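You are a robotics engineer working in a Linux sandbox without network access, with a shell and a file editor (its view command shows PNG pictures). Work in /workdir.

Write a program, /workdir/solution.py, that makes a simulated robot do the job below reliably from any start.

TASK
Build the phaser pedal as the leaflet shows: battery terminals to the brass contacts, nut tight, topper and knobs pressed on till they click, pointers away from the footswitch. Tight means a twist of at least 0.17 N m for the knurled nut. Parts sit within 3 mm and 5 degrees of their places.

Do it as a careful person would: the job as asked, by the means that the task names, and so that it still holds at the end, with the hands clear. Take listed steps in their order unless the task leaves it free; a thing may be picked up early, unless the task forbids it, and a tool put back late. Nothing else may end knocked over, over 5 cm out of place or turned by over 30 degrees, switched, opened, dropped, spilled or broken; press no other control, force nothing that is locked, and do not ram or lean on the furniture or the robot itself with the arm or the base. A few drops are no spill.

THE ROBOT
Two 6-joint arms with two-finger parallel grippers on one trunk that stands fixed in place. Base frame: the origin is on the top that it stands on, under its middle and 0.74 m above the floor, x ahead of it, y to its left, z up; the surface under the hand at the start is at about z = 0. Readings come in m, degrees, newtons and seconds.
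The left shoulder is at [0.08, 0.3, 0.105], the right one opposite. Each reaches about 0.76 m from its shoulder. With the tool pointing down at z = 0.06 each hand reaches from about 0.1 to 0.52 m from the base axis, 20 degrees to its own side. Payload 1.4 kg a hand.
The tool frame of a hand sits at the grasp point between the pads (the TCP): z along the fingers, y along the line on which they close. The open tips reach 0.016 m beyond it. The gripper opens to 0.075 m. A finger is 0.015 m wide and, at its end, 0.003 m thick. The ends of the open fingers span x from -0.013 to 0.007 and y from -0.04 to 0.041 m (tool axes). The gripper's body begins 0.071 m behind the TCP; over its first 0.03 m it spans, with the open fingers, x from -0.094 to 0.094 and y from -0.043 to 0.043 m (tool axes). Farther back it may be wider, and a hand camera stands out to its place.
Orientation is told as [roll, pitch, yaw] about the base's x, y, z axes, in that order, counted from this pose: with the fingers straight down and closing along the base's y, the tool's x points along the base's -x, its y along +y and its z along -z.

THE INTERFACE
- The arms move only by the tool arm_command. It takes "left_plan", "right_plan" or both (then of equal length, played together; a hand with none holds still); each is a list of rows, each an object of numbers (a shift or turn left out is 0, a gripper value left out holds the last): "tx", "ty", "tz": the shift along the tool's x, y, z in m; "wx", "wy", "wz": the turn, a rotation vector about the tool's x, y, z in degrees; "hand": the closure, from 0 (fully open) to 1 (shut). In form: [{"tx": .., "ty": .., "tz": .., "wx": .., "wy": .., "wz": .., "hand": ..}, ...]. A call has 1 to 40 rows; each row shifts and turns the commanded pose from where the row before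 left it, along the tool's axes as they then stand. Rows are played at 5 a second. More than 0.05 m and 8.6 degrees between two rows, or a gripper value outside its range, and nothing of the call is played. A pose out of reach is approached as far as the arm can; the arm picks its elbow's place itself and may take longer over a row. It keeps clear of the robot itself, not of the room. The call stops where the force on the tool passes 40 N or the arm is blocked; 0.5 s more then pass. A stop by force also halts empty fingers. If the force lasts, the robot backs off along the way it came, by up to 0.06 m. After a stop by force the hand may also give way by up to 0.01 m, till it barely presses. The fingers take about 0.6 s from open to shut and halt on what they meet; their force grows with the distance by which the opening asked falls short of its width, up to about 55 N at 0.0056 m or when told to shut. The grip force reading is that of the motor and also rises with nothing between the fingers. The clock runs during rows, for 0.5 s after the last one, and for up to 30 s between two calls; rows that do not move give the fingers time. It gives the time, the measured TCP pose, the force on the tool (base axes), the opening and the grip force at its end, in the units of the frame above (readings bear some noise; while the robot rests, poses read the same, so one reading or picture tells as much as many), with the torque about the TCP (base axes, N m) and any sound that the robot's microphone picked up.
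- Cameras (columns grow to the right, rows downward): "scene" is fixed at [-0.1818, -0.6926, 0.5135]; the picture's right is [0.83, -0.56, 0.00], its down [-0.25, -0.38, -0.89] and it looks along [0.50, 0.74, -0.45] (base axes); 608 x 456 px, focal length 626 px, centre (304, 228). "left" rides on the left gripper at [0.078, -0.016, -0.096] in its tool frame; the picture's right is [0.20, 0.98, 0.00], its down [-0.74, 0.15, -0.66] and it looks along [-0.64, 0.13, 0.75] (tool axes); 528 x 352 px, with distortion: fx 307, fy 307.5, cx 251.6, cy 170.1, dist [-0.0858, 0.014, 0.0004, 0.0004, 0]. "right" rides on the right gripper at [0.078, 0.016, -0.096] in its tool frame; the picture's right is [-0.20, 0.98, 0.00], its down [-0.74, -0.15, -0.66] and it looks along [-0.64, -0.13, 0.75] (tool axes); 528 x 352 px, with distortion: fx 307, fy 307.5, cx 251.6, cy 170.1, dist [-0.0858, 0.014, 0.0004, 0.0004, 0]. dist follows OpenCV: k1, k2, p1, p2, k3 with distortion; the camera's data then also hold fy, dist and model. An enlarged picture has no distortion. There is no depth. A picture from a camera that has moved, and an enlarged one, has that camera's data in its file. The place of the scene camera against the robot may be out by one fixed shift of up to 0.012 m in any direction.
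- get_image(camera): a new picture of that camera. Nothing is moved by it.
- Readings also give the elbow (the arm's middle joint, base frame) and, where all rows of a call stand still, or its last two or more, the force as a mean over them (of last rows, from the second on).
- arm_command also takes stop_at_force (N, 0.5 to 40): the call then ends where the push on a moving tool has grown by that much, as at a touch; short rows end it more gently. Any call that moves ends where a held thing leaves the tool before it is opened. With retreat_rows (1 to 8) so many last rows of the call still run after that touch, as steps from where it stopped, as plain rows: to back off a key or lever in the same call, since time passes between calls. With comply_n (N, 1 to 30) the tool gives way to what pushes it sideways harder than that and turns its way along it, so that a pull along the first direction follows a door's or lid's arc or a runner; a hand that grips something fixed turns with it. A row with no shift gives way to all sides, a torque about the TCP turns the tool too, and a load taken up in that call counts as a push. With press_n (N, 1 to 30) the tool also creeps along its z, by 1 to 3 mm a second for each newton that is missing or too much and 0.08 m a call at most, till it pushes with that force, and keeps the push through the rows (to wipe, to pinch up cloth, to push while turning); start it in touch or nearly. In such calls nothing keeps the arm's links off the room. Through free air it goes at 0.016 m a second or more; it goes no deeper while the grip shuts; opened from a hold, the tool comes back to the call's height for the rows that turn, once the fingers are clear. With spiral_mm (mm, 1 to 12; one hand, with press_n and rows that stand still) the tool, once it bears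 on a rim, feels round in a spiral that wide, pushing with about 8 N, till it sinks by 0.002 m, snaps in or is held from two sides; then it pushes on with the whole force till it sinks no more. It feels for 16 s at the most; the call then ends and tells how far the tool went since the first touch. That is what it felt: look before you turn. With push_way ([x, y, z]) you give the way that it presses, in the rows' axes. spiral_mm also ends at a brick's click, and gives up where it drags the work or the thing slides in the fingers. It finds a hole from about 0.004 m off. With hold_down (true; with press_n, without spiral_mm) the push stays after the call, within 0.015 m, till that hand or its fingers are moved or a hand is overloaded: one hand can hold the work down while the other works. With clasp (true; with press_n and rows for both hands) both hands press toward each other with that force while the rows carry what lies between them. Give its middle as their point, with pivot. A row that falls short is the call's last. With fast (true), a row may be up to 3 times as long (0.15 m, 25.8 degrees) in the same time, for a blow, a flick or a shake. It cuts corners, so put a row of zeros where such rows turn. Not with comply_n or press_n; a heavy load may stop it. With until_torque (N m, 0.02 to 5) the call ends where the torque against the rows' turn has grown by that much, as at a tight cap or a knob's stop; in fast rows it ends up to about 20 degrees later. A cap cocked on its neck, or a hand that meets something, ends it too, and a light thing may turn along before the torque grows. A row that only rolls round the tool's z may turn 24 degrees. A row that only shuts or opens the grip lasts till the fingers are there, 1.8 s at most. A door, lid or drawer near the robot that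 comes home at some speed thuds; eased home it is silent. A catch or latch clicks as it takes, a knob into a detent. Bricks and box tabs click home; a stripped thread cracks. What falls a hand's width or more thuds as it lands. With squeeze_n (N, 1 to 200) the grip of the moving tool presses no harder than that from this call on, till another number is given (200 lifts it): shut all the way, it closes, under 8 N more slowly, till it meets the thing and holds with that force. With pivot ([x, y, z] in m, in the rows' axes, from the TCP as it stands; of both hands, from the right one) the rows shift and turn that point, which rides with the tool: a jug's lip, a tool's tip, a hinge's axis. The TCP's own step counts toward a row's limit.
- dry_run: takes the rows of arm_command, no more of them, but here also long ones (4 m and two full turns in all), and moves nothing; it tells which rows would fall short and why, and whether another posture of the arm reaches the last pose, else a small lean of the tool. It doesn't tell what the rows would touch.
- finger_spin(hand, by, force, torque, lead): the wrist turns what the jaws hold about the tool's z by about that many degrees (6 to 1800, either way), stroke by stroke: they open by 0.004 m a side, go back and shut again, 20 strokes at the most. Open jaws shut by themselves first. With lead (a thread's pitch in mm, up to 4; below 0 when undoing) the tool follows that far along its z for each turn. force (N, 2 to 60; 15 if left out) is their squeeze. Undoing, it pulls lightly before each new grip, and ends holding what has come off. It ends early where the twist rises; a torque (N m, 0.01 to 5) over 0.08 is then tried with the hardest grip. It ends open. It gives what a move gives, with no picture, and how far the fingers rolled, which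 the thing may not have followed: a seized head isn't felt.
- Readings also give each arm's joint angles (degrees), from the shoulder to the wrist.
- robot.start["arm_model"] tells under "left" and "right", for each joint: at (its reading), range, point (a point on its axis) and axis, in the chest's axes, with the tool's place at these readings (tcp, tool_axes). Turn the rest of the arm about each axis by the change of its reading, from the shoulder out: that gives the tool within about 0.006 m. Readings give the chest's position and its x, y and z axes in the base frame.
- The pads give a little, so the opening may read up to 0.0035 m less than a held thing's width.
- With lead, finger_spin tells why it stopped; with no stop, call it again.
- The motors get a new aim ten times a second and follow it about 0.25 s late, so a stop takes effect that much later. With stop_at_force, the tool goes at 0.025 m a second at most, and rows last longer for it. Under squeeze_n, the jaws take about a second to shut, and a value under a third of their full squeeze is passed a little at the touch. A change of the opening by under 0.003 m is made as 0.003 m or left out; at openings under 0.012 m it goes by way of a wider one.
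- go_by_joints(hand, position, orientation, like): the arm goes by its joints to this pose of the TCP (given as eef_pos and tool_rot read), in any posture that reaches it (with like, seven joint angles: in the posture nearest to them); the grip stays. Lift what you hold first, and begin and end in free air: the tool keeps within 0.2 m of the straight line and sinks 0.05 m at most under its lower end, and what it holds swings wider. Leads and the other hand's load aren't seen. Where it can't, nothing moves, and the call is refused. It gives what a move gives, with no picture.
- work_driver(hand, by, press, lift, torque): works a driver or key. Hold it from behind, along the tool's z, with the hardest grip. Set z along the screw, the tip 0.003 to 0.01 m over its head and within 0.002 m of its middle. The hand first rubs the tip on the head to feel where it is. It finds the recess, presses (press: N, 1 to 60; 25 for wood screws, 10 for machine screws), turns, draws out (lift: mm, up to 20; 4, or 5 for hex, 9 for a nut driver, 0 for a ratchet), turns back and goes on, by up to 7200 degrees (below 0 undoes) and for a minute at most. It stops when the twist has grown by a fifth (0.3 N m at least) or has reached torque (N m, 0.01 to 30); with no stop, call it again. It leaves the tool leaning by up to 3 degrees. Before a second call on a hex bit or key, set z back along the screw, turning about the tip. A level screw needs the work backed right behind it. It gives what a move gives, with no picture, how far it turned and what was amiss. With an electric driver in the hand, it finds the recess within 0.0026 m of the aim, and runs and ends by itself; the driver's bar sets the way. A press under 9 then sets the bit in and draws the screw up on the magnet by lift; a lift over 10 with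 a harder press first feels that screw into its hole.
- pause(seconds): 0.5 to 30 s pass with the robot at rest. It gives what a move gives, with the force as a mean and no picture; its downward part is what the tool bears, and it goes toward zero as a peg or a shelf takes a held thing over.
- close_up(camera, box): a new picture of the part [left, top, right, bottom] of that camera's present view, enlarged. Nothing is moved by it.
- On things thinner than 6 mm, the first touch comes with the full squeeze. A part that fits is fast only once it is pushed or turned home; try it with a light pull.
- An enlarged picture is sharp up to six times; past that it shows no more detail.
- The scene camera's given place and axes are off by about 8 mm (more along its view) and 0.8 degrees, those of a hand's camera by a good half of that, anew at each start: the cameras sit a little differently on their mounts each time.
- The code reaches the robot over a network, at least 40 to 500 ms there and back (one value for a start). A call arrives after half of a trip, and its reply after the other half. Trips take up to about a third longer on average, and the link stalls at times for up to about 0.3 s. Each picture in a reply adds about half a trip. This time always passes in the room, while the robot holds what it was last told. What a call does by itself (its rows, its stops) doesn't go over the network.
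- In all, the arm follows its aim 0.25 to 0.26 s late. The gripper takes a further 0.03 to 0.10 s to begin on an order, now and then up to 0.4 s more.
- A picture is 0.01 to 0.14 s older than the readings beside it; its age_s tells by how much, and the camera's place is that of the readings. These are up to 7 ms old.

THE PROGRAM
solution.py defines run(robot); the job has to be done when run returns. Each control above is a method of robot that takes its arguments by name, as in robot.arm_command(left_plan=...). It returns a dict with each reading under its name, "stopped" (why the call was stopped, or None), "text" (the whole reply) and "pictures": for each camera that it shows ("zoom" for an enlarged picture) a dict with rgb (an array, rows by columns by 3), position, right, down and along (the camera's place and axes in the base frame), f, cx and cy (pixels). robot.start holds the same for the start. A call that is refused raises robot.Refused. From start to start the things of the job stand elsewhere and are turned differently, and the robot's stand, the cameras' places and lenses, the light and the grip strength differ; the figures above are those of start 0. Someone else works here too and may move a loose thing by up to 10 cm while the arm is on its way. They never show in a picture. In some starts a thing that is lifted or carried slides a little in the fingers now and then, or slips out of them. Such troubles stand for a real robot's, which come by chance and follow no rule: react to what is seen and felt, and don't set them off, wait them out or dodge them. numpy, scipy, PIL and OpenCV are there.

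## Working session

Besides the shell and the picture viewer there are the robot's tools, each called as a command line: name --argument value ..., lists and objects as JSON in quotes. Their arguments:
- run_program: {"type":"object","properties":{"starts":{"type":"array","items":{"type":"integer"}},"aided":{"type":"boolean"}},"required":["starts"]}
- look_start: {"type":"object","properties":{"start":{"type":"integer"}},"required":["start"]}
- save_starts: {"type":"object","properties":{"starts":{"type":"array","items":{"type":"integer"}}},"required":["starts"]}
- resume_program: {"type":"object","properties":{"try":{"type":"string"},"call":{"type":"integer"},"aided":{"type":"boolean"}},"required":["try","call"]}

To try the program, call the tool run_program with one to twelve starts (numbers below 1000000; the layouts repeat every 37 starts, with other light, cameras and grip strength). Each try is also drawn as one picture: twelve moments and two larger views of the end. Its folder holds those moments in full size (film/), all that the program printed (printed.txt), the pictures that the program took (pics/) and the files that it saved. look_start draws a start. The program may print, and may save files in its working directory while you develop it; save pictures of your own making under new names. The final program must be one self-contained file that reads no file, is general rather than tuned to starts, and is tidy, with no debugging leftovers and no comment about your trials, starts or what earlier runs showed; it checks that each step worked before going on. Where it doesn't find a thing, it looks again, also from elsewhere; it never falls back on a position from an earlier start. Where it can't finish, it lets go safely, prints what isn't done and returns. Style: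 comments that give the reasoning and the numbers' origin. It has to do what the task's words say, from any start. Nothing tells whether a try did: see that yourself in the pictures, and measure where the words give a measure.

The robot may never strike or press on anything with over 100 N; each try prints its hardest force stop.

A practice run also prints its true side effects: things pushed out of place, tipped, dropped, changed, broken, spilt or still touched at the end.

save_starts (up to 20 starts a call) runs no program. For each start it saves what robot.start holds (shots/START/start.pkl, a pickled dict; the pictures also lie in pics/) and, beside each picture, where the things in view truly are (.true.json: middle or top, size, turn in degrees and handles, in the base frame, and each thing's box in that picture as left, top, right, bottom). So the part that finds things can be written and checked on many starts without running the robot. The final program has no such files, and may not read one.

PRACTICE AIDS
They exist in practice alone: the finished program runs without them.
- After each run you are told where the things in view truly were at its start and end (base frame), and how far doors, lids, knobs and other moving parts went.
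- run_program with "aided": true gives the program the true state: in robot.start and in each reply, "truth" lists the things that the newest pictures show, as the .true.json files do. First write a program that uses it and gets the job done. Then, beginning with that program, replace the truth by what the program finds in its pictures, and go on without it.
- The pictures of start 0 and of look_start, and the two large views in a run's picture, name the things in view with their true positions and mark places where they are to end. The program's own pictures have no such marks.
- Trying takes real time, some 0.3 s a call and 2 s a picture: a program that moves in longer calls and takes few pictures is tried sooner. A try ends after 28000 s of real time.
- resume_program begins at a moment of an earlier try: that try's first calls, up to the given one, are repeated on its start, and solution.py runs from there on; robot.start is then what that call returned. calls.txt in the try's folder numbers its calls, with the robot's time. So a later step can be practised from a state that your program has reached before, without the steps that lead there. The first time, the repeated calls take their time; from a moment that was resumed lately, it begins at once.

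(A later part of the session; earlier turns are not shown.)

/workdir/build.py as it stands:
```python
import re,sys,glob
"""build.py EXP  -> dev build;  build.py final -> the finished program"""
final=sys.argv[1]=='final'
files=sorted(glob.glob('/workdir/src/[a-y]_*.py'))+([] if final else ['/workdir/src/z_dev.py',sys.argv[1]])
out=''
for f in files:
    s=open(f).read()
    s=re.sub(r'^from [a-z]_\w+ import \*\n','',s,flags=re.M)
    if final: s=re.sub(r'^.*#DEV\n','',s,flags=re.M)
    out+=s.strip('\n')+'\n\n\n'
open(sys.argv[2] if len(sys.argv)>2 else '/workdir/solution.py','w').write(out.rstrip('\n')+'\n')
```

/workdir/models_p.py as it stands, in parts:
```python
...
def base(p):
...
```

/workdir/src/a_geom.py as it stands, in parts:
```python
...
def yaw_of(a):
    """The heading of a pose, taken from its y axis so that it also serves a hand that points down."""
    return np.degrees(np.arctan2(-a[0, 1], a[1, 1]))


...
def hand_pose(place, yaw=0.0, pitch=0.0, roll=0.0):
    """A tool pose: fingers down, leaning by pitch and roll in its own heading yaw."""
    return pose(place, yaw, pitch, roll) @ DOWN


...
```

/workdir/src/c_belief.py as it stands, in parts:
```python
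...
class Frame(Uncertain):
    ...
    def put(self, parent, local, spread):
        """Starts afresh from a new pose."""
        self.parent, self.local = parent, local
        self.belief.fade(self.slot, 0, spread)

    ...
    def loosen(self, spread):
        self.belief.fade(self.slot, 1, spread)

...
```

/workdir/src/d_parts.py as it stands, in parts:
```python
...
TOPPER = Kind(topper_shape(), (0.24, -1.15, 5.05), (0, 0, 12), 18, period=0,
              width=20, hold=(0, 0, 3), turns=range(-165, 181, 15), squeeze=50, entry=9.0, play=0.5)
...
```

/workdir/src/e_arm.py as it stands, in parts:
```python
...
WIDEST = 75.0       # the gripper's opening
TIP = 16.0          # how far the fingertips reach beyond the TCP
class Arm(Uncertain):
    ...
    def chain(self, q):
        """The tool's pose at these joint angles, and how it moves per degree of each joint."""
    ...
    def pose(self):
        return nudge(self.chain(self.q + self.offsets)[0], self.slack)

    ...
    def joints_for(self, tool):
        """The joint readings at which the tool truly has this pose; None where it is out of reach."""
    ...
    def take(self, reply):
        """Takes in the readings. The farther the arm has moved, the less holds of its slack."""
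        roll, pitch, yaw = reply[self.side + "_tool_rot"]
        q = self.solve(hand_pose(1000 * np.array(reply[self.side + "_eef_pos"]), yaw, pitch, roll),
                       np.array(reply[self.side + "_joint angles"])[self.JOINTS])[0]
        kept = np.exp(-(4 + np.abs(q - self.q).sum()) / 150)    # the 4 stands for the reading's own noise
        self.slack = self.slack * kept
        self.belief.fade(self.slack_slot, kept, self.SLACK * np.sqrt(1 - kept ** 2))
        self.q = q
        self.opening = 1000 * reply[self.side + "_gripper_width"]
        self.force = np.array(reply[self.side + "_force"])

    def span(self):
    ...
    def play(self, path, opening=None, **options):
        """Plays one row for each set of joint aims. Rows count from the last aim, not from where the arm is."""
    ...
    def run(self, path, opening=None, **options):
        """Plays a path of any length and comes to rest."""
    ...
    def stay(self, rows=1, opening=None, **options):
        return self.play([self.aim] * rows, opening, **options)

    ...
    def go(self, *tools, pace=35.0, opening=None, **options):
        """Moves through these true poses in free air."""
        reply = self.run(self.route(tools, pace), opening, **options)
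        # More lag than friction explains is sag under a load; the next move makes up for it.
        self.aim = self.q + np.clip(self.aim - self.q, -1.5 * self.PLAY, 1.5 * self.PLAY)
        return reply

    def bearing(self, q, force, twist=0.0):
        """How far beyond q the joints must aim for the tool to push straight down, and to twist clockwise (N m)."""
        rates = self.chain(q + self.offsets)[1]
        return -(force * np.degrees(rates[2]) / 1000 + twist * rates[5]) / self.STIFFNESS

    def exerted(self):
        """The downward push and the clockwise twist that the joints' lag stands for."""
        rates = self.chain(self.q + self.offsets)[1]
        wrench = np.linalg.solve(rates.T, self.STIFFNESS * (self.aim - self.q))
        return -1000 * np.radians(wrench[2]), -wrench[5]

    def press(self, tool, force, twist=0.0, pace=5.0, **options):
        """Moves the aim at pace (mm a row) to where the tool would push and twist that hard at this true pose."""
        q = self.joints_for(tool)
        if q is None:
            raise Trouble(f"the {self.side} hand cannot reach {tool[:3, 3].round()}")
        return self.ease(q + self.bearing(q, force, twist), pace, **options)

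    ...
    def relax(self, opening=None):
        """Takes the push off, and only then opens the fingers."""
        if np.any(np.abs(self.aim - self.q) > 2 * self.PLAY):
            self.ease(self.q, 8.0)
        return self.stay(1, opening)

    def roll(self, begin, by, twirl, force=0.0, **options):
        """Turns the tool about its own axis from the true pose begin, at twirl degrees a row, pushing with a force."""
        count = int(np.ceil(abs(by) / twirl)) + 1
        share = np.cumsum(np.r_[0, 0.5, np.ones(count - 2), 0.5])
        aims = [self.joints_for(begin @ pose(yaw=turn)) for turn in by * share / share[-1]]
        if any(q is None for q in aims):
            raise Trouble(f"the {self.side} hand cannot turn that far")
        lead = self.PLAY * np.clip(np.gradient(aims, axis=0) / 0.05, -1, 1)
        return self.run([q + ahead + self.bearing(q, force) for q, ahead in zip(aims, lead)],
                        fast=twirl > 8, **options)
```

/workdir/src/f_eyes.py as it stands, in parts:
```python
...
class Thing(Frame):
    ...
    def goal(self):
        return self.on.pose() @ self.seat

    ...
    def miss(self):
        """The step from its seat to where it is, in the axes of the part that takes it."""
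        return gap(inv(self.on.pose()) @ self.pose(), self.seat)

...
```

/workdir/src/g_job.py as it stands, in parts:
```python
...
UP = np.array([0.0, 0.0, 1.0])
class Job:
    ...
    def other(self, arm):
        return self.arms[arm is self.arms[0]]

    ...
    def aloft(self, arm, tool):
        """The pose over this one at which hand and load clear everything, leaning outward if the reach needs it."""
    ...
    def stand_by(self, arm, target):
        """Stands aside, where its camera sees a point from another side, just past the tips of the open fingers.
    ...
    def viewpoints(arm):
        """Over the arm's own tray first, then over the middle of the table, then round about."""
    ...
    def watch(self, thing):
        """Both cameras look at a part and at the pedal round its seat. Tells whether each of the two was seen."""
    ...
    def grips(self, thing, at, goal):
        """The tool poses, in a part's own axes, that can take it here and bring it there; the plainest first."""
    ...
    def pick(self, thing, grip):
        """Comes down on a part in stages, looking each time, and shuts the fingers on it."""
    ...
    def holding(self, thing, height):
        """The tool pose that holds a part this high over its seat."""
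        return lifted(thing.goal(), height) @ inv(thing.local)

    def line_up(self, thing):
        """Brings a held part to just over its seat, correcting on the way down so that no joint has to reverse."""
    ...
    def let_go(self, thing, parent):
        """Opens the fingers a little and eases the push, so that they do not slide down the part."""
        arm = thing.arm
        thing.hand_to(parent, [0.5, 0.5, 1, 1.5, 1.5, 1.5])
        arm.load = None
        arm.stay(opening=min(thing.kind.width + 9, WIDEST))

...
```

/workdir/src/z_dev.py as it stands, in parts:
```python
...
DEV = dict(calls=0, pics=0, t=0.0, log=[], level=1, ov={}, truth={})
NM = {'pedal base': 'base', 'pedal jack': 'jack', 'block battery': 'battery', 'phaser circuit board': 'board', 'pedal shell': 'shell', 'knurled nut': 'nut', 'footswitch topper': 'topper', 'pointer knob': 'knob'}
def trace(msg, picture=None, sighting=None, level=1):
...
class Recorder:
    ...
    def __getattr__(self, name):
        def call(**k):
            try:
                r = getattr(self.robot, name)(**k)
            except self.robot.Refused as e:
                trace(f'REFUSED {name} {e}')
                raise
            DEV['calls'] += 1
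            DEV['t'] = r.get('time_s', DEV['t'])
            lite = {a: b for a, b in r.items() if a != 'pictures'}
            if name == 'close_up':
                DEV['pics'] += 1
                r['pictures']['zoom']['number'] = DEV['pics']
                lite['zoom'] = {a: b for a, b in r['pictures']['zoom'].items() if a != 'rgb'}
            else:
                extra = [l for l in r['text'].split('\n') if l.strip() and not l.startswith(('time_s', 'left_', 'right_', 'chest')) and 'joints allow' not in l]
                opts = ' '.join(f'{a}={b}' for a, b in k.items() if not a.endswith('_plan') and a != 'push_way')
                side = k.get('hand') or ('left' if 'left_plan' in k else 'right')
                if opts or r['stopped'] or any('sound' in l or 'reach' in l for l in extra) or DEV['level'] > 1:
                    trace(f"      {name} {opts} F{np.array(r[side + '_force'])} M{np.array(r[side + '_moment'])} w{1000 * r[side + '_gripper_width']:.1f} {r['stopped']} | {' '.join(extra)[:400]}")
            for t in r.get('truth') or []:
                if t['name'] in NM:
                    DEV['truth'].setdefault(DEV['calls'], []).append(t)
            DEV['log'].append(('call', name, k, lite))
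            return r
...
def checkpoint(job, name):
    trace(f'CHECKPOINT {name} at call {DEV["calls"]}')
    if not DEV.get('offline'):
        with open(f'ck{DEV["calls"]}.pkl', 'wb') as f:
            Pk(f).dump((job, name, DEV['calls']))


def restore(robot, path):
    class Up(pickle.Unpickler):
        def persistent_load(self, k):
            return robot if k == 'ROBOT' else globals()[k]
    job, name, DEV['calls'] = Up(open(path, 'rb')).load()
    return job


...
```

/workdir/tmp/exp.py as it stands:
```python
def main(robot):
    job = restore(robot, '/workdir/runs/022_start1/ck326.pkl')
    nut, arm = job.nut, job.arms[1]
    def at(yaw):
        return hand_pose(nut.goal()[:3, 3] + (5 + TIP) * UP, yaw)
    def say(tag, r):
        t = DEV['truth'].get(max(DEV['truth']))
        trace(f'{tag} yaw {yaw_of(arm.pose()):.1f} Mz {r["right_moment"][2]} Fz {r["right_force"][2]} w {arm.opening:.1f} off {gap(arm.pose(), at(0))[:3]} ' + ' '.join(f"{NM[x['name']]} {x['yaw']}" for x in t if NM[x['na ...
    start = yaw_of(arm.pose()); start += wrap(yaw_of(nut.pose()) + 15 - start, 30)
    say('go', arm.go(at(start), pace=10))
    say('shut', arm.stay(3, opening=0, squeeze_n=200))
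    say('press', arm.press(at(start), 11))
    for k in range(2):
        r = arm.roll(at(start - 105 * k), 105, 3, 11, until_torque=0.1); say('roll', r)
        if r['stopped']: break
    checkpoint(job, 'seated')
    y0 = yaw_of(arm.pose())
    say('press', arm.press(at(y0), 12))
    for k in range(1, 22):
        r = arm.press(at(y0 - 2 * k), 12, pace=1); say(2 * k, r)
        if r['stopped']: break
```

resume_program --try "022_start1" --call 326 --aided true

```text
start 1: the program ran to its end; ended at 421 s after 26 calls; force stops 0; side effects: phaser nut is still touched; picture: runs/023_start1/film.png
truly, at the start (base frame, m): pedal base middle [0.302, -0.036, 0.034], turned -93.0 degrees; pedal jack middle [0.233, 0.246, 0.016], turned -68.0 degrees; pedal jack middle [0.284, 0.267, 0.016], turned -68.0 degrees; block battery middle [0.358, 0.253, 0.015], turned -68.0 degrees; phaser circuit board middle [0.278, 0.188, 0.032], turned -68.0 degrees; pedal shell middle [0.291, -0.143, 0.027], turned -90.0 degrees; knurled nut middle [0.231, -0.2, 0.011], turned 0.0 degrees; footswitch topper middle [0.261, -0.244, 0.013], turned 0.0 degrees; pointer knob middle [0.321, -0.245, 0.015], turned -90.0 degrees; teal band t-shirt middle [0.513, -0.271, 0.032], its own corners (two of the hem, then the upper outer ends) [[0.434, -0.275, 0.001], [0.506, -0.267, 0.001], [0.562, -0.369, 0.001], [0.458, -0.194, 0.001]], the middle of its top edge [0.597, -0.293, 0.005], 21% lying open; pedal electronics board middle [0.304, 0.231, 0.008], turned -68.0 degrees; pedal leaflet middle [0.595, 0.293, 0.133], turned -91.0 degrees; pedal hardware board middle [0.291, -0.183, 0.005], turned -90.0 degrees; lantern pane middle [0.363, 0.447, -0.217], turned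 -90.0 degrees; lantern pane middle [0.311, 0.447, -0.217], turned -90.0 degrees; lantern glass board middle [0.285, 0.355, -0.24], turned -90.0 degrees
truly, at the end (base frame, m): pedal base middle [0.301, -0.036, 0.034], turned -93.0 degrees; pedal jack middle [0.328, -0.055, 0.017], turned -93.0 degrees; pedal jack middle [0.33, -0.019, 0.017], turned 88.0 degrees; phaser circuit board middle [0.333, -0.037, 0.044], turned -92.0 degrees; pedal shell middle [0.302, -0.036, 0.028], turned -92.0 degrees; knurled nut middle [0.252, -0.034, 0.053], turned 0.0 degrees; footswitch topper middle [0.261, -0.244, 0.013], turned 0.0 degrees; pointer knob middle [0.291, -0.2, 0.015], turned -90.0 degrees; pointer knob middle [0.321, -0.245, 0.015], turned -90.0 degrees; pedal hardware board middle [0.291, -0.182, 0.005], turned -90.0 degrees; pedal electronics board middle [0.304, 0.231, 0.008], turned -68.0 degrees; teal band t-shirt middle [0.513, -0.271, 0.032], its own corners (two of the hem, then the upper outer ends) [[0.434, -0.275, 0.001], [0.506, -0.267, 0.001], [0.562, -0.369, 0.001], [0.458, -0.194, 0.001]], the middle of its top edge [0.597, -0.293, 0.005], 21% lying open
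327 382.1 go yaw 156.8 Mz -0.07 Fz 1.1 w 40.0 off [0.93 0.14 1.38] base -92.0 nut 54.0
328 383.6 shut yaw 156.8 Mz -0.01 Fz 0.4 w 23.0 off [ 0.64 -0.38  1.4 ] base -92.0 nut 54.0
329 385.7 press yaw 156.8 Mz 0.0 Fz 10.7 w 23.0 off [-0.24 -0.49  0.04] base -92.0 nut 54.0
330 387.7 roll yaw 151.6 Mz -0.05 Fz -0.5 w 23.0 off [ 0.52 -0.    1.38] base -93.0 nut 48.0['stopped in row 5 (right hand): the torqu']
331 390.0 press yaw 151.9 Mz 0.02 Fz 13.2 w 23.0 off [-0.77 -0.02 -0.18] base -93.0 nut 48.0
332 391.4 2 yaw 150.8 Mz 0.02 Fz 12.8 w 23.0 off [-0.55 -0.33 -0.16] base -93.0 nut 46.0
333 392.9 4 yaw 148.5 Mz 0.03 Fz 11.1 w 22.7 off [-0.82 -0.23 -0.24] base -93.0 nut 43.0
334 394.4 6 yaw 146.5 Mz 0.07 Fz 10.6 w 22.7 off [-0.6  -0.44 -0.21] base -93.0 nut 41.0
335 395.8 8 yaw 144.4 Mz -0.03 Fz 10.4 w 22.4 off [-1.08 -0.05 -0.39] base -93.0 nut 35.0
336 397.3 10 yaw 142.4 Mz 0.05 Fz 10.3 w 22.1 off [-0.96 -0.36 -0.57] base -93.0 nut 31.0
337 398.8 12 yaw 140.7 Mz 0.06 Fz 10.1 w 22.1 off [-0.74 -0.46 -0.55] base -93.0 nut 29.0
338 400.2 14 yaw 138.4 Mz -0.01 Fz 14.3 w 22.1 off [ 0.18 -0.97 -0.23] base -93.0 nut 27.0
339 401.7 16 yaw 136.5 Mz 0.04 Fz 12.9 w 22.1 off [-0.2  -0.87 -0.31] base -93.0 nut 25.0
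340 403.2 18 yaw 134.8 Mz 0.08 Fz 12.6 w 21.8 off [-0.08 -1.07 -0.49] base -93.0 nut 23.0
341 404.6 20 yaw 132.7 Mz 0.08 Fz 12.1 w 21.8 off [-0.16 -1.07 -0.47] base -93.0 nut 21.0
342 406.1 22 yaw 130.6 Mz 0.0 Fz 12.4 w 21.8 off [-0.15 -1.17 -0.36] base -93.0 nut 19.0
343 407.6 24 yaw 128.6 Mz 0.04 Fz 12.1 w 21.8 off [-0.13 -1.27 -0.44] base -93.0 nut 17.0
344 409.1 26 yaw 127.3 Mz 0.05 Fz 11.5 w 22.1 off [-0.22 -1.37 -0.52] base -93.0 nut 16.0
345 410.5 28 yaw 125.0 Mz 0.05 Fz 12.3 w 22.1 off [-0.2  -1.47 -0.6 ] base -93.0 nut 13.0
346 412.0 30 yaw 122.8 Mz 0.06 Fz 11.6 w 22.1 off [ 0.01 -1.57 -0.89] base -93.0 nut 11.0
347 413.4 32 yaw 121.2 Mz 0.05 Fz 12.7 w 22.1 off [-0.17 -1.47 -0.78] base -93.0 nut 9.0
348 414.9 34 yaw 119.3 Mz 0.12 Fz 11.2 w 22.1 off [-0.26 -1.67 -0.86] base -93.0 nut 7.0
349 416.4 36 yaw 117.6 Mz 0.09 Fz 12.5 w 22.1 off [-0.15 -1.67 -0.85] base -93.0 nut 6.0
350 417.8 38 yaw 115.6 Mz 0.15 Fz 12.1 w 22.1 off [-0.24 -1.77 -0.93] base -93.0 nut 4.0
351 419.3 40 yaw 113.6 Mz 0.15 Fz 11.9 w 22.1 off [-0.22 -1.86 -0.92] base -93.0 nut 2.0
352 420.8 42 yaw 111.5 Mz 0.09 Fz 13.0 w 22.1 off [-0.31 -1.85 -0.8 ] base -93.0 nut 0.0
real 138.03498530387878 cpu 1.030438498
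```

```bash
cd /workdir; python3 - <<'E'
s=open('tmp/exp.py').read()
s=s.replace("022_start1/ck326","023_start1/ck330")
a=s.index("    start = yaw_of")
s=s[:a]+'''    y0 = yaw_of(arm.pose()) - 42
    arm.take(robot.start); DEV['calls'] = 352
    q = arm.joints_for(at(y0)); arm.aim = q + arm.bearing(q, 12)
    for k in range(1, 36):
        r = arm.press(at(y0 - 3 * k), 12 + min(k, 10), pace=1.5); say(3 * k, r)
        if r['stopped']: break
'''
open('tmp/exp.py','w').write(s)
E
python3 build.py tmp/exp.py
```

```text
(no output)
```

resume_program --try "023_start1" --call 352 --aided true

```text
start 1: the program ran to its end; ended at 472 s after 35 calls; force stops 0; side effects: none; picture: runs/024_start1/film.png
truly, at the start (base frame, m): pedal base middle [0.302, -0.036, 0.034], turned -93.0 degrees; pedal jack middle [0.233, 0.246, 0.016], turned -68.0 degrees; pedal jack middle [0.284, 0.267, 0.016], turned -68.0 degrees; block battery middle [0.358, 0.253, 0.015], turned -68.0 degrees; phaser circuit board middle [0.278, 0.188, 0.032], turned -68.0 degrees; pedal shell middle [0.291, -0.143, 0.027], turned -90.0 degrees; knurled nut middle [0.231, -0.2, 0.011], turned 0.0 degrees; footswitch topper middle [0.261, -0.244, 0.013], turned 0.0 degrees; pointer knob middle [0.321, -0.245, 0.015], turned -90.0 degrees; teal band t-shirt middle [0.513, -0.271, 0.032], its own corners (two of the hem, then the upper outer ends) [[0.434, -0.275, 0.001], [0.506, -0.267, 0.001], [0.562, -0.369, 0.001], [0.458, -0.194, 0.001]], the middle of its top edge [0.597, -0.293, 0.005], 21% lying open; pedal electronics board middle [0.304, 0.231, 0.008], turned -68.0 degrees; pedal leaflet middle [0.595, 0.293, 0.133], turned -91.0 degrees; pedal hardware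 board middle [0.291, -0.183, 0.005], turned -90.0 degrees; lantern pane middle [0.363, 0.447, -0.217], turned -90.0 degrees; lantern pane middle [0.311, 0.447, -0.217], turned -90.0 degrees; lantern glass board middle [0.285, 0.355, -0.24], turned -90.0 degrees
truly, at the end (base frame, m): pedal base middle [0.302, -0.037, 0.034], turned -93.0 degrees; pedal jack middle [0.33, -0.02, 0.017], turned 87.0 degrees; phaser circuit board middle [0.333, -0.038, 0.044], turned -93.0 degrees; pedal shell middle [0.302, -0.037, 0.028], turned -93.0 degrees; knurled nut middle [0.253, -0.034, 0.053], turned -43.0 degrees; footswitch topper middle [0.261, -0.244, 0.013], turned 0.0 degrees; pointer knob middle [0.291, -0.2, 0.015], turned -90.0 degrees; pointer knob middle [0.321, -0.245, 0.015], turned -90.0 degrees; pointer knob middle [0.351, -0.201, 0.015], turned -90.0 degrees; pedal hardware board middle [0.291, -0.182, 0.005], turned -90.0 degrees; pedal electronics board middle [0.304, 0.231, 0.008], turned -68.0 degrees; teal band t-shirt middle [0.513, -0.271, 0.032], its own corners (two of the hem, then the upper outer ends) [[0.434, -0.275, 0.001], [0.506, -0.267, 0.001], [0.562, -0.369, 0.001], [0.458, -0.194, 0.001]], the middle of its top edge [0.597, -0.293, 0.005], 21% lying open
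w 86.9 Mz 0.48 Fz 21.6 w 22.1 off [-1.6  -1.81 -1.88] base -93.0 nut -24.0
362 435.4 30 yaw 84.7 Mz 0.51 Fz 20.0 w 22.1 off [-1.69 -1.8  -1.96] base -93.0 nut -26.0
363 436.9 33 yaw 82.0 Mz 0.55 Fz 20.2 w 22.1 off [-1.67 -1.9  -1.94] base -93.0 nut -29.0
364 438.4 36 yaw 79.3 Mz 0.64 Fz 20.3 w 22.1 off [-1.85 -1.79 -2.02] base -93.0 nut -31.0
365 439.8 39 yaw 76.7 Mz 0.7 Fz 22.2 w 22.1 off [-1.83 -1.88 -2.09] base -93.0 nut -33.0
366 441.3 42 yaw 73.7 Mz 0.71 Fz 20.2 w 22.4 off [-1.82 -2.07 -2.26] base -93.0 nut -35.0
367 442.8 45 yaw 71.1 Mz 0.76 Fz 20.2 w 22.4 off [-1.9  -2.27 -2.43] base -93.0 nut -36.0
368 444.2 48 yaw 67.5 Mz 0.68 Fz 21.3 w 22.7 off [-2.08 -2.66 -2.61] base -93.0 nut -37.0
369 445.7 51 yaw 64.2 Mz 0.69 Fz 20.7 w 23.0 off [-2.37 -2.94 -2.58] base -93.0 nut -37.0
370 447.2 54 yaw 60.8 Mz 0.6 Fz 20.7 w 23.5 off [-2.75 -3.44 -2.66] base -93.0 nut -37.0
371 448.6 57 yaw 57.2 Mz 0.56 Fz 20.3 w 23.5 off [-3.34 -3.93 -2.83] base -93.0 nut -38.0
372 450.1 60 yaw 53.9 Mz 0.46 Fz 21.0 w 23.8 off [-3.72 -4.42 -2.8 ] base -93.0 nut -38.0
373 451.6 63 yaw 50.8 Mz 0.47 Fz 20.5 w 23.5 off [-4.41 -4.61 -2.78] base -93.0 nut -38.0
374 453.0 66 yaw 48.5 Mz 0.61 Fz 19.5 w 23.5 off [-4.7  -4.9  -2.76] base -93.0 nut -38.0
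375 454.5 69 yaw 47.0 Mz 0.79 Fz 19.9 w 23.5 off [-4.79 -4.9  -2.75] base -93.0 nut -39.0
376 456.0 72 yaw 44.7 Mz 0.94 Fz 20.0 w 23.5 off [-5.08 -4.8  -2.74] base -93.0 nut -41.0
377 457.4 75 yaw 37.5 Mz 0.24 Fz 21.1 w 22.4 off [-6.95 -4.57 -2.4 ] base -93.0 nut -41.0
378 458.9 78 yaw 34.8 Mz 0.31 Fz 21.3 w 22.1 off [-7.64 -4.47 -2.67] base -93.0 nut -42.0
379 460.4 81 yaw 32.2 Mz 0.32 Fz 22.1 w 21.8 off [-8.03 -4.66 -2.45] base -93.0 nut -42.0
380 461.9 84 yaw 30.1 Mz 0.46 Fz 22.5 w 21.8 off [-8.32 -4.76 -2.44] base -93.0 nut -42.0
381 463.3 87 yaw 27.5 Mz 0.51 Fz 21.7 w 21.8 off [-8.81 -4.65 -2.31] base -93.0 nut -42.0
382 464.8 90 yaw 23.0 Mz 0.32 Fz 20.7 w 22.1 off [-8.98 -4.35 -2.96] base -93.0 nut -42.0
383 466.3 93 yaw 20.5 Mz 0.39 Fz 18.2 w 22.1 off [-8.97 -4.05 -3.24] base -93.0 nut -42.0
384 467.7 96 yaw 17.9 Mz 0.42 Fz 19.8 w 22.1 off [-9.26 -3.65 -3.43] base -93.0 nut -42.0
385 469.2 99 yaw 14.9 Mz 0.45 Fz 19.8 w 22.1 off [-9.75 -3.45 -3.7 ] base -93.0 nut -42.0
386 470.7 102 yaw 11.4 Mz 0.28 Fz 18.1 w 22.1 off [-10.33  -3.14  -3.27] base -93.0 nut -43.0
387 472.1 105 yaw 6.9 Mz 0.0 Fz 0.4 w 0.0 off [-27.59  -4.12   3.51] base -93.0 nut -43.0['stopped in row 3 (right hand): the held ']
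real 162.3040919303894 cpu 0.969076465
```

```bash
cd /workdir; head -10 runs/024_start1/trace.txt | cut -c1-200
```

```text
353 422.2 3 yaw 108.7 Mz 0.16 Fz 12.3 w 22.1 off [-0.68 -1.85 -0.98] base -93.0 nut -3.0
354 423.7 6 yaw 105.6 Mz 0.17 Fz 13.6 w 22.1 off [-0.85 -1.85 -1.06] base -93.0 nut -6.0
355 425.2 9 yaw 103.4 Mz 0.16 Fz 14.4 w 22.1 off [-1.03 -1.95 -1.13] base -93.0 nut -8.0
356 426.6 12 yaw 100.4 Mz 0.24 Fz 15.4 w 22.1 off [-1.11 -2.14 -1.4 ] base -93.0 nut -11.0
357 428.1 15 yaw 97.6 Mz 0.26 Fz 17.0 w 22.1 off [-1.19 -2.03 -1.58] base -93.0 nut -14.0
358 429.6 18 yaw 95.0 Mz 0.27 Fz 18.2 w 22.1 off [-1.27 -2.13 -1.65] base -93.0 nut -17.0
359 431.0 21 yaw 92.5 Mz 0.36 Fz 17.9 w 22.1 off [-1.45 -2.13 -1.73] base -93.0 nut -19.0
360 432.5 24 yaw 89.8 Mz 0.4 Fz 18.8 w 22.1 off [-1.43 -2.02 -1.81] base -93.0 nut -21.0
361 434.0 27 yaw 86.9 Mz 0.48 Fz 21.6 w 22.1 off [-1.6  -1.81 -1.88] base -93.0 nut -24.0
362 435.4 30 yaw 84.7 Mz 0.51 Fz 20.0 w 22.1 off [-1.69 -1.8  -1.96] base -93.0 nut -26.0
```

```bash
cd /workdir; python3 - <<'E'
s=open('src/e_arm.py').read()
a=s.index('    def exerted(self)');b=s.index('    def press(self')
s=s[:a]+s[b:]
s=s.replace('''    def bearing(self, q, force, twist=0.0):
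        """How far beyond q the joints must aim for the tool to push straight down, and to twist clockwise (N m)."""
        rates = self.chain(q + self.offsets)[1]
        return -(force * np.degrees(rates[2]) / 1000 + twist * rates[5]) / self.STIFFNESS
''','''    def bearing(self, q, force):
        """How far beyond q the joints must aim for the tool to push straight down, without leaning or sliding."""
        return -force * np.degrees(self.chain(q + self.offsets)[1][2]) / 1000 / self.STIFFNESS
''')
s=s.replace("def press(self, tool, force, twist=0.0, pace=5.0, **options)","def press(self, tool, force, pace=5.0, **options)").replace("self.bearing(q, force, twist)","self.bearing(q, force)").replace("would push and twist that hard","would push that hard")
s=s.replace('''        return self.run([q + ahead + self.bearing(q, force) for q, ahead in zip(aims, lead)],
                        fast=twirl > 8, **options)''','''        path = np.array([q + ahead + self.bearing(q, force) for q, ahead in zip(aims, lead)])
        # What differs at the outset is made up over the first rows.
        path += np.outer(np.maximum(1 - np.arange(len(path)) / min(4, count), 0), self.aim - path[0])
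        return self.run(list(path[1:]), fast=twirl > 8, **options)''')
s=s.replace('''        self.force = np.array(reply[self.side + "_force"])
''','''        self.push, self.twist = reply[self.side + "_force"][2], reply[self.side + "_moment"][2]
''')
open('src/e_arm.py','w').write(s)
s=open('src/g_job.py').read()
s=s.replace('''        arm.load = None
        arm.stay(opening=min(thing.kind.width + 9, WIDEST))''','''        arm.load = None
        arm.relax(min(thing.kind.width + 9, WIDEST))''')
open('src/g_job.py','w').write(s)
s=open('src/z_dev.py').read()
s=s.replace("any('sound' in l or 'reach' in l for l in extra)","extra")
s+='''

def truth(*names):
    t = DEV['truth'].get(max(DEV['truth'])) if DEV['truth'] else []
    return ' '.join(f"{NM[x['name']]} {np.array(x['centre']) * 1000} z{x['foot_top_z'][0] * 1000:.0f}-{x['foot_top_z'][1] * 1000:.0f} y{x['yaw']:.0f} t{x['tilt']}" for x in t if NM[x['name']] in names)


def extra(r):
    return ' '.join(l[:100] for l in r['text'].split('\\n') if l.strip() and not l.startswith(('time_s', 'left_', 'right_', 'chest')) and 'joints allow' not in l)
'''
open('src/z_dev.py','w').write(s)
E
cat > tmp/exp.py <<'E'
def main(robot):
    job = restore(robot, '/workdir/runs/023_start1/ck330.pkl')
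    nut, arm = job.nut, job.arms[1]
    y0 = yaw_of(arm.pose()) - 42 - 27
    arm.take(robot.start); DEV['calls'] = 361
    q = arm.joints_for(hand_pose(nut.goal()[:3, 3] + (5 + TIP) * UP, y0)); arm.aim = q + arm.bearing(q, 21)
    arm.relax(40); nut.done = True
    nut.put(job.base, nut.seat @ pose(yaw=-24 + 3), [.3, .3, .3, .3, .3, 5])
    arm.go(job.aloft(arm, arm.pose())); job.base.loosen([1, 1, 0, 0, 0, 1]); job.watch(nut)
    checkpoint(job, 'nut done')
    for thing in job.parts[6:8]:
        job.stand_by(job.other(arm), thing.goal()[:3, 3] + 10 * UP)
        grip = next(job.grips(thing, thing.pose(), thing.goal()))
        job.pick(thing, grip)
        job.line_up(thing)
        trace(f'{thing.name} lined up {thing.miss()} w {arm.opening}')
        checkpoint(job, 'over')
        arm.go(job.holding(thing, 2), pace=4)
        for f in (0, 3, 6, 9, 12, 15, 18, 22, 26, 30):
            r = arm.press(job.holding(thing, thing.miss()[2]), f)
            thing.loosen([.3, .3, .5, 1, 1, 1]); job.base.loosen([.3, .3, 0, 0, 0, .2])
            job.watch(thing)
            trace(f'f {f} Fz {arm.push} miss {thing.miss()} {extra(r)} | {truth("topper") if thing.kind is TOPPER else truth("knob")}')
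            if extra(r): break
        job.let_go(thing, job.base)
        arm.go(job.aloft(arm, arm.pose())); job.watch(thing); thing.done = True
        trace(f'end {thing.miss()}')
E
python3 build.py tmp/exp.py
```

```text
(no output)
```

resume_program --try "024_start1" --call 361 --aided true

```text
start 1: the program ran to its end; ended at 539 s after 118 calls; force stops 0; side effects: none; picture: runs/025_start1/film.png
truly, at the start (base frame, m): pedal base middle [0.302, -0.036, 0.034], turned -93.0 degrees; pedal jack middle [0.233, 0.246, 0.016], turned -68.0 degrees; pedal jack middle [0.284, 0.267, 0.016], turned -68.0 degrees; block battery middle [0.358, 0.253, 0.015], turned -68.0 degrees; phaser circuit board middle [0.278, 0.188, 0.032], turned -68.0 degrees; pedal shell middle [0.291, -0.143, 0.027], turned -90.0 degrees; knurled nut middle [0.231, -0.2, 0.011], turned 0.0 degrees; footswitch topper middle [0.261, -0.244, 0.013], turned 0.0 degrees; pointer knob middle [0.321, -0.245, 0.015], turned -90.0 degrees; teal band t-shirt middle [0.513, -0.271, 0.032], its own corners (two of the hem, then the upper outer ends) [[0.434, -0.275, 0.001], [0.506, -0.267, 0.001], [0.562, -0.369, 0.001], [0.458, -0.194, 0.001]], the middle of its top edge [0.597, -0.293, 0.005], 21% lying open; pedal electronics board middle [0.304, 0.231, 0.008], turned -68.0 degrees; pedal leaflet middle [0.595, 0.293, 0.133], turned -91.0 degrees; pedal hardware board middle [0.291, -0.183, 0.005], turned -90.0 degrees; lantern pane middle [0.363, 0.447, -0.217], turned -90.0 degrees; lantern pane middle [0.311, 0.447, -0.217], turned -90.0 degrees; lantern glass board middle [0.285, 0.355, -0.24], turned -90.0 degrees
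truly, at the end (base frame, m): pedal base middle [0.301, -0.036, 0.034], turned -93.0 degrees; pedal jack middle [0.33, -0.019, 0.017], turned 87.0 degrees; phaser circuit board middle [0.333, -0.038, 0.044], turned -93.0 degrees; pedal shell middle [0.302, -0.036, 0.028], turned -92.0 degrees; knurled nut middle [0.252, -0.034, 0.053], turned -24.0 degrees; footswitch topper middle [0.252, -0.034, 0.066], turned -3.0 degrees; pointer knob middle [0.291, -0.2, 0.015], turned -90.0 degrees; pointer knob middle [0.321, -0.245, 0.015], turned -90.0 degrees; pointer knob middle [0.335, -0.032, 0.057], turned -77.0 degrees; pedal hardware board middle [0.291, -0.182, 0.005], turned -90.0 degrees; pedal electronics board middle [0.304, 0.231, 0.008], turned -68.0 degrees; teal band t-shirt middle [0.513, -0.271, 0.032], its own corners (two of the hem, then the upper outer ends) [[0.434, -0.275, 0.001], [0.506, -0.267, 0.001], [0.562, -0.369, 0.001], [0.458, -0.194, 0.001]], the middle of its top edge [0.597, -0.293, 0.005], 21% lying open; pedal leaflet middle [0.595, 0.293, 0.133], turned -91.0 degrees
 469.8 f 6 Fz 6.0 miss [-0.02  0.07  1.28  0.18  0.3  -0.18]  | topper [253. -34.  67.] z60-74 y-3 t0
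400 471.9 f 9 Fz 9.5 miss [-0.12  0.1   1.29  0.2   0.37 -0.15]  | topper [253. -34.  67.] z60-74 y-3 t0
403 474.0 f 12 Fz 12.3 miss [-0.19  0.14  1.25  0.3   0.33 -0.04]  | topper [253. -34.  67.] z60-74 y-3 t0
406 476.1 f 15 Fz 14.5 miss [-0.36  0.23  0.18 -0.07  0.24 -0.07] heard: snap | topper [252. -34.  66.] z59-73 y-3 t0
411 480.7 end [-0.39  0.15  0.36 -0.39 -0.11 -0.15]
443 509.2 black knob lined up [ 1.54  0.82 12.89  0.03 -0.33 -0.01] w 15.100000000000001
447 512.7 f 0 Fz 3.2 miss [ 1.9   1.08 10.5   1.09 -0.58 -0.19]  | knob [ 291. -200.   15.] z6-23 y-90 t0 knob [ 321. -245.   15.] z6-23 y-90 t0 knob [323. -36.  70.] z61-78 y-92 t1
450 514.7 f 3 Fz 5.9 miss [ 1.77  0.89 10.53  0.22 -0.34  0.06]  | knob [ 291. -200.   15.] z6-23 y-90 t0 knob [ 321. -245.   15.] z6-23 y-90 t0 knob [323. -36.  70.] z61-78 y-92 t0
453 516.8 f 6 Fz 11.1 miss [ 1.69  1.   10.61  0.43 -0.37 -0.03]  | knob [ 291. -200.   15.] z6-23 y-90 t0 knob [ 321. -245.   15.] z6-23 y-90 t0 knob [323. -36.  70.] z61-78 y-92 t0
456 519.0 f 9 Fz 14.0 miss [ 1.59  1.06 10.7   0.42 -0.4   0.04]  | knob [ 291. -200.   15.] z6-23 y-90 t0 knob [ 321. -245.   15.] z6-23 y-90 t0 knob [323. -36.  70.] z61-78 y-92 t0
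459 521.1 f 12 Fz 13.7 miss [ 1.61  1.07 10.67  0.73 -0.55  0.07]  | knob [ 291. -200.   15.] z6-23 y-90 t0 knob [ 321. -245.   15.] z6-23 y-90 t0 knob [323. -36.  70.] z61-78 y-92 t1
462 523.2 f 15 Fz 15.3 miss [ 1.64  1.05 10.62  0.55 -0.44  0.12]  | knob [ 291. -200.   15.] z6-23 y-90 t0 knob [ 321. -245.   15.] z6-23 y-90 t0 knob [323. -36.  70.] z61-78 y-92 t0
465 525.3 f 18 Fz 19.5 miss [ 1.59  0.97 10.61  0.15 -0.34 -0.05]  | knob [ 291. -200.   15.] z6-23 y-90 t0 knob [ 321. -245.   15.] z6-23 y-90 t0 knob [323. -36.  70.] z61-78 y-92 t0
468 527.4 f 22 Fz 23.7 miss [ 1.56  0.98 10.6  -0.17 -0.16 -0.07]  | knob [ 291. -200.   15.] z6-23 y-90 t0 knob [ 321. -245.   15.] z6-23 y-90 t0 knob [323. -36.  69.] z61-78 y-92 t0
471 529.7 f 26 Fz 27.5 miss [ 1.06 -0.92  8.44 -0.42  0.25  0.24]  | knob [ 291. -200.   15.] z6-23 y-90 t0 knob [ 321. -245.   15.] z6-23 y-90 t0 knob [323. -36.  69.] z61-78 y-92 t0
474 532.0 f 30 Fz 29.0 miss [ 1.3  -1.92  4.27 -0.62  1.57  0.13]  | knob [ 291. -200.   15.] z6-23 y-90 t0 knob [ 321. -245.   15.] z6-23 y-90 t0 knob [323. -37.  69.] z61-78 y-92 t1
479 538.2 end [ 1.03 -1.78  3.73 -0.63  1.58  0.17]
real 299.85358238220215 cpu 13.878693297
```

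```bash
cd /workdir; grep -v "   see" runs/025_start1/trace.txt | cut -c1-200 | head -60; grep "^4[2-4][0-9] " runs/025_start1/trace.txt | grep "  see" | cut -c1-150 | tail -44
```

```text
366 439.0   watch nut: miss [ -0.05  -0.18   0.33   0.08   0.09 -20.78] doubt [0.09 0.1  0.1  0.23 0.23 0.75]
366 439.0 CHECKPOINT nut done at call 366
366 439.0   standby -26 24 -20 [ 31.71  92.3  237.03]
369 445.9   pick topper: miss [ -1.12   0.83 -78.91  -1.08  -0.17  -0.24] doubt [0.5  0.21 1.05 0.24 0.24 1.69]
371 448.4   pick topper: miss [  0.13  -0.53 -18.62  -0.57  -0.05  -0.02] doubt [0.46 0.18 0.72 0.22 0.23 1.39]
373 450.0   pick topper: miss [ 0.13 -1.26  0.26 -0.09 -0.09 -0.02] doubt [0.42 0.17 0.6  0.21 0.21 1.23]
374 451.6       arm_command squeeze_n=50 F[-1.6 -1.2  0.8] M[ 0.04 -0.05 -0.02] w18.8 None | 
374 451.6   gripped topper: opening 18.8
375 451.6   held topper: [ 0.15 -0.28 -0.59  0.26  0.07 -0.06]
378 455.6   watch topper: miss [ 1.16  2.77 27.64 -0.24 -0.32 -0.08] doubt [0.26 0.16 0.24 0.41 0.28 1.48]
381 457.8   watch topper: miss [-1.66 -1.24 19.21 -0.46  0.43 -0.15] doubt [0.24 0.15 0.21 0.34 0.23 1.35]
384 459.9   watch topper: miss [ 0.61 -0.07 16.95  0.04 -0.08 -0.21] doubt [0.22 0.14 0.19 0.3  0.2  1.25]
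387 462.1   watch topper: miss [ 0.25 -0.41 11.93  0.07  0.    0.07] doubt [0.21 0.13 0.18 0.27 0.18 1.16]
387 462.1 topper lined up [ 0.25 -0.41 11.93  0.07  0.    0.07] w 18.8
387 462.1 CHECKPOINT over at call 387
391 465.7   watch topper: miss [ 0.03 -0.07  2.76  0.13  0.37 -0.1 ] doubt [0.24 0.16 0.22 0.48 0.34 1.39]
391 465.7 f 0 Fz 0.6 miss [ 0.03 -0.07  2.76  0.13  0.37 -0.1 ]  | topper [253. -34.  69.] z62-75 y-3 t0
394 467.7   watch topper: miss [-0.04  0.06  1.37  0.13  0.23 -0.14] doubt [0.25 0.16 0.22 0.49 0.35 1.51]
394 467.7 f 3 Fz 3.2 miss [-0.04  0.06  1.37  0.13  0.23 -0.14]  | topper [253. -34.  67.] z60-74 y-3 t0
397 469.8   watch topper: miss [-0.02  0.07  1.28  0.18  0.3  -0.18] doubt [0.25 0.17 0.22 0.51 0.35 1.58]
397 469.8 f 6 Fz 6.0 miss [-0.02  0.07  1.28  0.18  0.3  -0.18]  | topper [253. -34.  67.] z60-74 y-3 t0
400 471.9   watch topper: miss [-0.12  0.1   1.29  0.2   0.37 -0.15] doubt [0.25 0.17 0.22 0.51 0.35 1.62]
400 471.9 f 9 Fz 9.5 miss [-0.12  0.1   1.29  0.2   0.37 -0.15]  | topper [253. -34.  67.] z60-74 y-3 t0
403 474.0   watch topper: miss [-0.19  0.14  1.25  0.3   0.33 -0.04] doubt [0.25 0.17 0.22 0.5  0.35 1.64]
403 474.0 f 12 Fz 12.3 miss [-0.19  0.14  1.25  0.3   0.33 -0.04]  | topper [253. -34.  67.] z60-74 y-3 t0
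404 476.1       arm_command  F[ 0.8  1.6 14.5] M[-0.1   0.    0.03] w18.8 None | heard: snap
406 476.1   watch topper: miss [-0.36  0.23  0.18 -0.07  0.24 -0.07] doubt [0.24 0.16 0.22 0.5  0.35 1.65]
406 476.1 f 15 Fz 14.5 miss [-0.36  0.23  0.18 -0.07  0.24 -0.07] heard: snap | topper [252. -34.  66.] z59-73 y-3 t0
411 480.7   watch topper: miss [-0.39  0.15  0.36 -0.39 -0.11 -0.15] doubt [0.21 0.13 0.19 0.35 0.34 1.65]
411 480.7 end [-0.39  0.15  0.36 -0.39 -0.11 -0.15]
411 480.7   standby -20 12 -20 [124.43  93.15 253.74]
414 485.9   pick black knob: miss [  2.5    3.95 -80.96  -0.21   0.31   0.33] doubt [0.46 0.21 0.94 0.21 0.22 0.65]
416 488.3   pick black knob: miss [  0.66   2.18 -21.41  -0.15   0.16   0.09] doubt [0.46 0.18 0.74 0.2  0.21 0.56]
418 489.9   pick black knob: miss [ 1.59  0.15  1.38  0.05 -0.39 -0.15] doubt [0.43 0.17 0.61 0.18 0.2  0.51]
420 491.5   pick black knob: miss [-0.8  -0.55  0.82 -0.11  0.13 -0.09] doubt [0.39 0.17 0.56 0.17 0.18 0.48]
421 493.1       arm_command squeeze_n=50 F[ 0.2 -0.5 -1.2] M[0.03 0.05 0.01] w15.1 None | 
421 493.1   gripped black knob: opening 15.1
422 493.1   held black knob: [ 1.45 -0.3  -0.54 -0.07  0.46  0.16]
425 496.6   watch black knob: miss [ 0.38  1.15 37.39  0.14  0.   -0.07] doubt [0.27 0.18 0.27 0.37 0.28 0.8 ]
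428 498.7   watch black knob: miss [-1.98 -0.87 19.36 -0.32  0.33 -0.22] doubt [0.22 0.14 0.23 0.3  0.23 0.67]
431 500.8   watch black knob: miss [-0.6  -0.14 15.3  -0.17  0.2  -0.04] doubt [0.2  0.13 0.21 0.26 0.2  0.59]
434 502.9   watch black knob: miss [-0.89  0.06 13.34 -0.23  0.05  0.21] doubt [0.19 0.12 0.2  0.24 0.18 0.54]
437 505.0   watch black knob: miss [-1.   -0.39 10.57  0.05  0.25 -0.07] doubt [0.18 0.12 0.19 0.22 0.17 0.49]
440 507.1   watch black knob: miss [-0.84 -0.41 10.48  0.03  0.25 -0.02] doubt [0.17 0.11 0.18 0.21 0.16 0.46]
443 509.2   watch black knob: miss [ 1.54  0.82 12.89  0.03 -0.33 -0.01] doubt [0.17 0.11 0.18 0.2  0.16 0.43]
443 509.2 black knob lined up [ 1.54  0.82 12.89  0.03 -0.33 -0.01] w 15.100000000000001
443 509.2 CHECKPOINT over at call 443
447 512.7   watch black knob: miss [ 1.9   1.08 10.5   1.09 -0.58 -0.19] doubt [0.23 0.16 0.23 0.42 0.33 0.83]
447 512.7 f 0 Fz 3.2 miss [ 1.9   1.08 10.5   1.09 -0.58 -0.19]  | knob [ 291. -200.   15.] z6-23 y-90 t0 knob [ 321. -245.   15.] z6-23 y-90 t0 knob [323. -36.  70.] z61-78 y-92 t1
450 514.7   watch black knob: miss [ 1.77  0.89 10.53  0.22 -0.34  0.06] doubt [0.24 0.17 0.24 0.43 0.33 0.91]
450 514.7 f 3 Fz 5.9 miss [ 1.77  0.89 10.53  0.22 -0.34  0.06]  | knob [ 291. -200.   15.] z6-23 y-90 t0 knob [ 321. -245.   15.] z6-23 y-90 t0 knob [323. -36.  70.] z61-78 y-92 t0
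453 516.8   watch black knob: miss [ 1.69  1.   10.61  0.43 -0.37 -0.03] doubt [0.24 0.17 0.24 0.43 0.33 0.92]
453 516.8 f 6 Fz 11.1 miss [ 1.69  1.   10.61  0.43 -0.37 -0.03]  | knob [ 291. -200.   15.] z6-23 y-90 t0 knob [ 321. -245.   15.] z6-23 y-90 t0 knob [323. -36.  70.] z61-78 y-92 t0
456 519.0   watch black knob: miss [ 1.59  1.06 10.7   0.42 -0.4   0.04] doubt [0.24 0.17 0.24 0.43 0.34 0.93]
456 519.0 f 9 Fz 14.0 miss [ 1.59  1.06 10.7   0.42 -0.4   0.04]  | knob [ 291. -200.   15.] z6-23 y-90 t0 knob [ 321. -245.   15.] z6-23 y-90 t0 knob [323. -36.  70.] z61-78 y-92 t0
459 521.1   watch black knob: miss [ 1.61  1.07 10.67  0.73 -0.55  0.07] doubt [0.24 0.17 0.24 0.42 0.33 0.93]
459 521.1 f 12 Fz 13.7 miss [ 1.61  1.07 10.67  0.73 -0.55  0.07]  | knob [ 291. -200.   15.] z6-23 y-90 t0 knob [ 321. -245.   15.] z6-23 y-90 t0 knob [323. -36.  70.] z61-78 y-92 t1
462 523.2   watch black knob: miss [ 1.64  1.05 10.62  0.55 -0.44  0.12] doubt [0.24 0.17 0.24 0.43 0.34 0.93]
462 523.2 f 15 Fz 15.3 miss [ 1.64  1.05 10.62  0.55 -0.44  0.12]  | knob [ 291. -200.   15.] z6-23 y-90 t0 knob [ 321. -245.   15.] z6-23 y-90 t0 knob [323. -36.  70.] z61-78 y-92 t0
465 525.3   watch black knob: miss [ 1.59  0.97 10.61  0.15 -0.34 -0.05] doubt [0.24 0.17 0.24 0.42 0.33 0.93]
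424 496.6    see shell r34 0.62/0.85 s2 len 274 d[-0.85 -0.35  0.03  0.05  0.09 -0.25]
424 496.6    see circuit board r34 0.21/0.77 s4 len 57 d[-0.07  0.03 -0.23  0.02 -0.17  0.07]
424 496.6    see black knob r34 0.50/0.77 s0 len 95 d[-0.04  0.05  0.09  0.07 -0.06  0.1 ]
425 496.6    see shell l35 0.56/0.84 s7 len 284 d[ 0.12 -0.94 -2.07 -0.07  0.26 -0.08]
425 496.6    see circuit board l35 0.26/0.74 s6 len 92 d[ 0.11 -0.24 -0.39  0.07 -0.09 -0.05]
425 496.6    see black knob l35 0.51/0.83 s1 len 70 d[ 0.13  0.12 -0.26  0.07 -0.05 -0.16]
427 498.7    see shell r36 0.63/0.86 s4 len 264 d[ 0.52  0.29  0.33  0.1   0.05 -0.1 ]
427 498.7    see circuit board r36 0.18/0.79 s1 len 37 d[-0.01 -0.02 -0.17  0.02 -0.03  0.03]
427 498.7    see black knob r36 0.49/0.79 s0 len 95 d[-0.05  0.01  0.11 -0.03 -0.07  0.07]
428 498.7    see shell l37 0.54/0.84 s6 len 275 d[ 0.42 -0.23 -0.5  -0.05  0.07  0.01]
428 498.7    see circuit board l37 0.22/0.71 s3 len 62 d[ 0.07 -0.08 -0.17 -0.   -0.04  0.03]
428 498.7    see black knob l37 0.51/0.82 s2 len 67 d[-0.05 -0.05 -0.2  -0.05 -0.02 -0.24]
430 500.8    see shell r38 0.56/0.85 s21 len 242 d[ 0.22 -0.92 -0.15 -0.02  0.03 -0.27]
430 500.8    see black knob r38 0.49/0.76 s0 len 95 d[-0.03  0.    0.04 -0.04 -0.01  0.11]
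431 500.8    see shell l39 0.55/0.84 s10 len 279 d[ 0.24 -0.12 -0.34 -0.04  0.06  0.01]
431 500.8    see circuit board l39 0.20/0.74 s2 len 74 d[ 0.03 -0.04 -0.1  -0.01 -0.02  0.03]
431 500.8    see black knob l39 0.52/0.82 s1 len 67 d[-0.06  0.01 -0.09 -0.07 -0.   -0.03]
433 502.9    see shell r40 0.61/0.85 s2 len 251 d[ 0.12  0.3  -0.06  0.02 -0.01 -0.02]
433 502.9    see black knob r40 0.49/0.75 s0 len 95 d[-0.04  0.01  0.04 -0.01  0.01  0.09]
434 502.9    see shell l41 0.55/0.84 s15 len 275 d[ 0.22 -0.11 -0.32 -0.05  0.06  0.01]
434 502.9    see circuit board l41 0.19/0.73 s2 len 84 d[-0.   -0.01 -0.06 -0.01 -0.01  0.03]
434 502.9    see black knob l41 0.50/0.80 s0 len 67 d[-0.05  0.01  0.01 -0.04  0.02 -0.04]
436 505.0    see shell r42 0.61/0.86 s1 len 251 d[-0.11  0.03 -0.21  0.02  0.06 -0.04]
436 505.0    see black knob r42 0.47/0.76 s0 len 96 d[-0.06  0.02  0.07  0.02  0.02  0.04]
437 505.0    see shell l43 0.55/0.83 s19 len 276 d[ 0.21 -0.1  -0.3  -0.06  0.06  0.01]
437 505.0    see circuit board l43 0.19/0.75 s2 len 76 d[ 0.03 -0.02 -0.08 -0.02 -0.    0.02]
437 505.0    see black knob l43 0.50/0.83 s0 len 67 d[-0.01  0.   -0.07 -0.03  0.01 -0.02]
439 507.1    see shell r44 0.62/0.86 s2 len 245 d[ 0.27 -0.19 -0.11  0.01  0.   -0.03]
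439 507.1    see black knob r44 0.48/0.76 s0 len 96 d[-0.03  0.    0.05 -0.01  0.01  0.06]
440 507.1    see shell l45 0.54/0.83 s25 len 276 d[ 0.2  -0.09 -0.3  -0.06  0.06  0.01]
440 507.1    see circuit board l45 0.19/0.75 s2 len 74 d[ 0.03 -0.02 -0.07 -0.02 -0.    0.01]
440 507.1    see black knob l45 0.50/0.83 s1 len 67 d[ 0.    0.01 -0.15 -0.01 -0.01 -0.02]
442 509.2    see shell r46 0.61/0.86 s4 len 266 d[-0.52  0.16 -0.13 -0.02  0.08 -0.01]
442 509.2    see black knob r46 0.49/0.78 s0 len 96 d[-0.01  0.    0.02 -0.   -0.01  0.05]
443 509.2    see shell l47 0.53/0.82 s33 len 278 d[ 0.24 -0.12 -0.35 -0.07  0.07  0.01]
443 509.2    see circuit board l47 0.20/0.70 s1 len 78 d[ 0.03 -0.02 -0.06 -0.02 -0.    0.02]
443 509.2    see black knob l47 0.49/0.81 s1 len 67 d[ 0.01 -0.01 -0.16 -0.03 -0.01 -0.03]
446 512.7    see shell r48 0.63/0.86 s1 len 265 d[ 0.05  0.23 -0.3   0.04 -0.01 -0.07]
446 512.7    see black knob r48 0.48/0.76 s0 len 97 d[ 0.08  0.1   0.01  0.31 -0.24  0.04]
447 512.7    see shell l49 0.56/0.83 s0 len 339 d[-0.07  0.07 -0.01 -0.01  0.01  0.04]
447 512.7    see circuit board l49 0.20/0.72 s1 len 83 d[-0.11  0.    0.01  0.   -0.02  0.01]
447 512.7    see black knob l49 0.50/0.80 s0 len 67 d[-0.06  0.06  0.14  0.06  0.04 -0.15]
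449 514.7    see shell r50 0.62/0.86 s3 len 263 d[ 0.02 -0.02 -0.47  0.01 -0.06  0.1 ]
449 514.7    see black knob r50 0.48/0.76 s1 len 97 d[-0.1  -0.19  0.04 -0.66  0.19  0.34]
```

```bash
cd /workdir; cat > tmp/exp.py <<'E'
def main(robot):
    job = Job(robot)
    out = []
    rng = np.random.default_rng(1)
    for arm in job.arms:
        arm.go(hand_pose((330, arm.sign * 290, 130)), hand_pose((280, arm.sign * 60, 135), 20))
        q0 = arm.q.copy()
        def rec(tag, r):
            out.append((arm.side, tag, arm.aim - q0, arm.q - q0, np.array(r[arm.side + '_joint angles'])[arm.JOINTS] - q0))
        for s in np.r_[np.arange(1, 9), np.arange(7, -9, -1), np.arange(-7, 9)] * 0.15:
            rec('stair', arm.play([q0 + s]))
        for k in range(8):
            c = q0 + rng.uniform(-0.6, 0.6, 6)
            rec('slow', arm.run(list(np.linspace(arm.aim, c, 9))[1:]))
            t = np.arange(1, 17)
            rec('dither', arm.run(list(c + np.outer((1 - t / 16) * 1.0 * np.sin(t * np.pi / 2), np.ones(6)))))
        arm.go(job.viewpoints(arm)[0])
    pickle.dump(out, open('id.pkl', 'wb'))
E
python3 build.py tmp/exp.py
```

```text
(no output)
```

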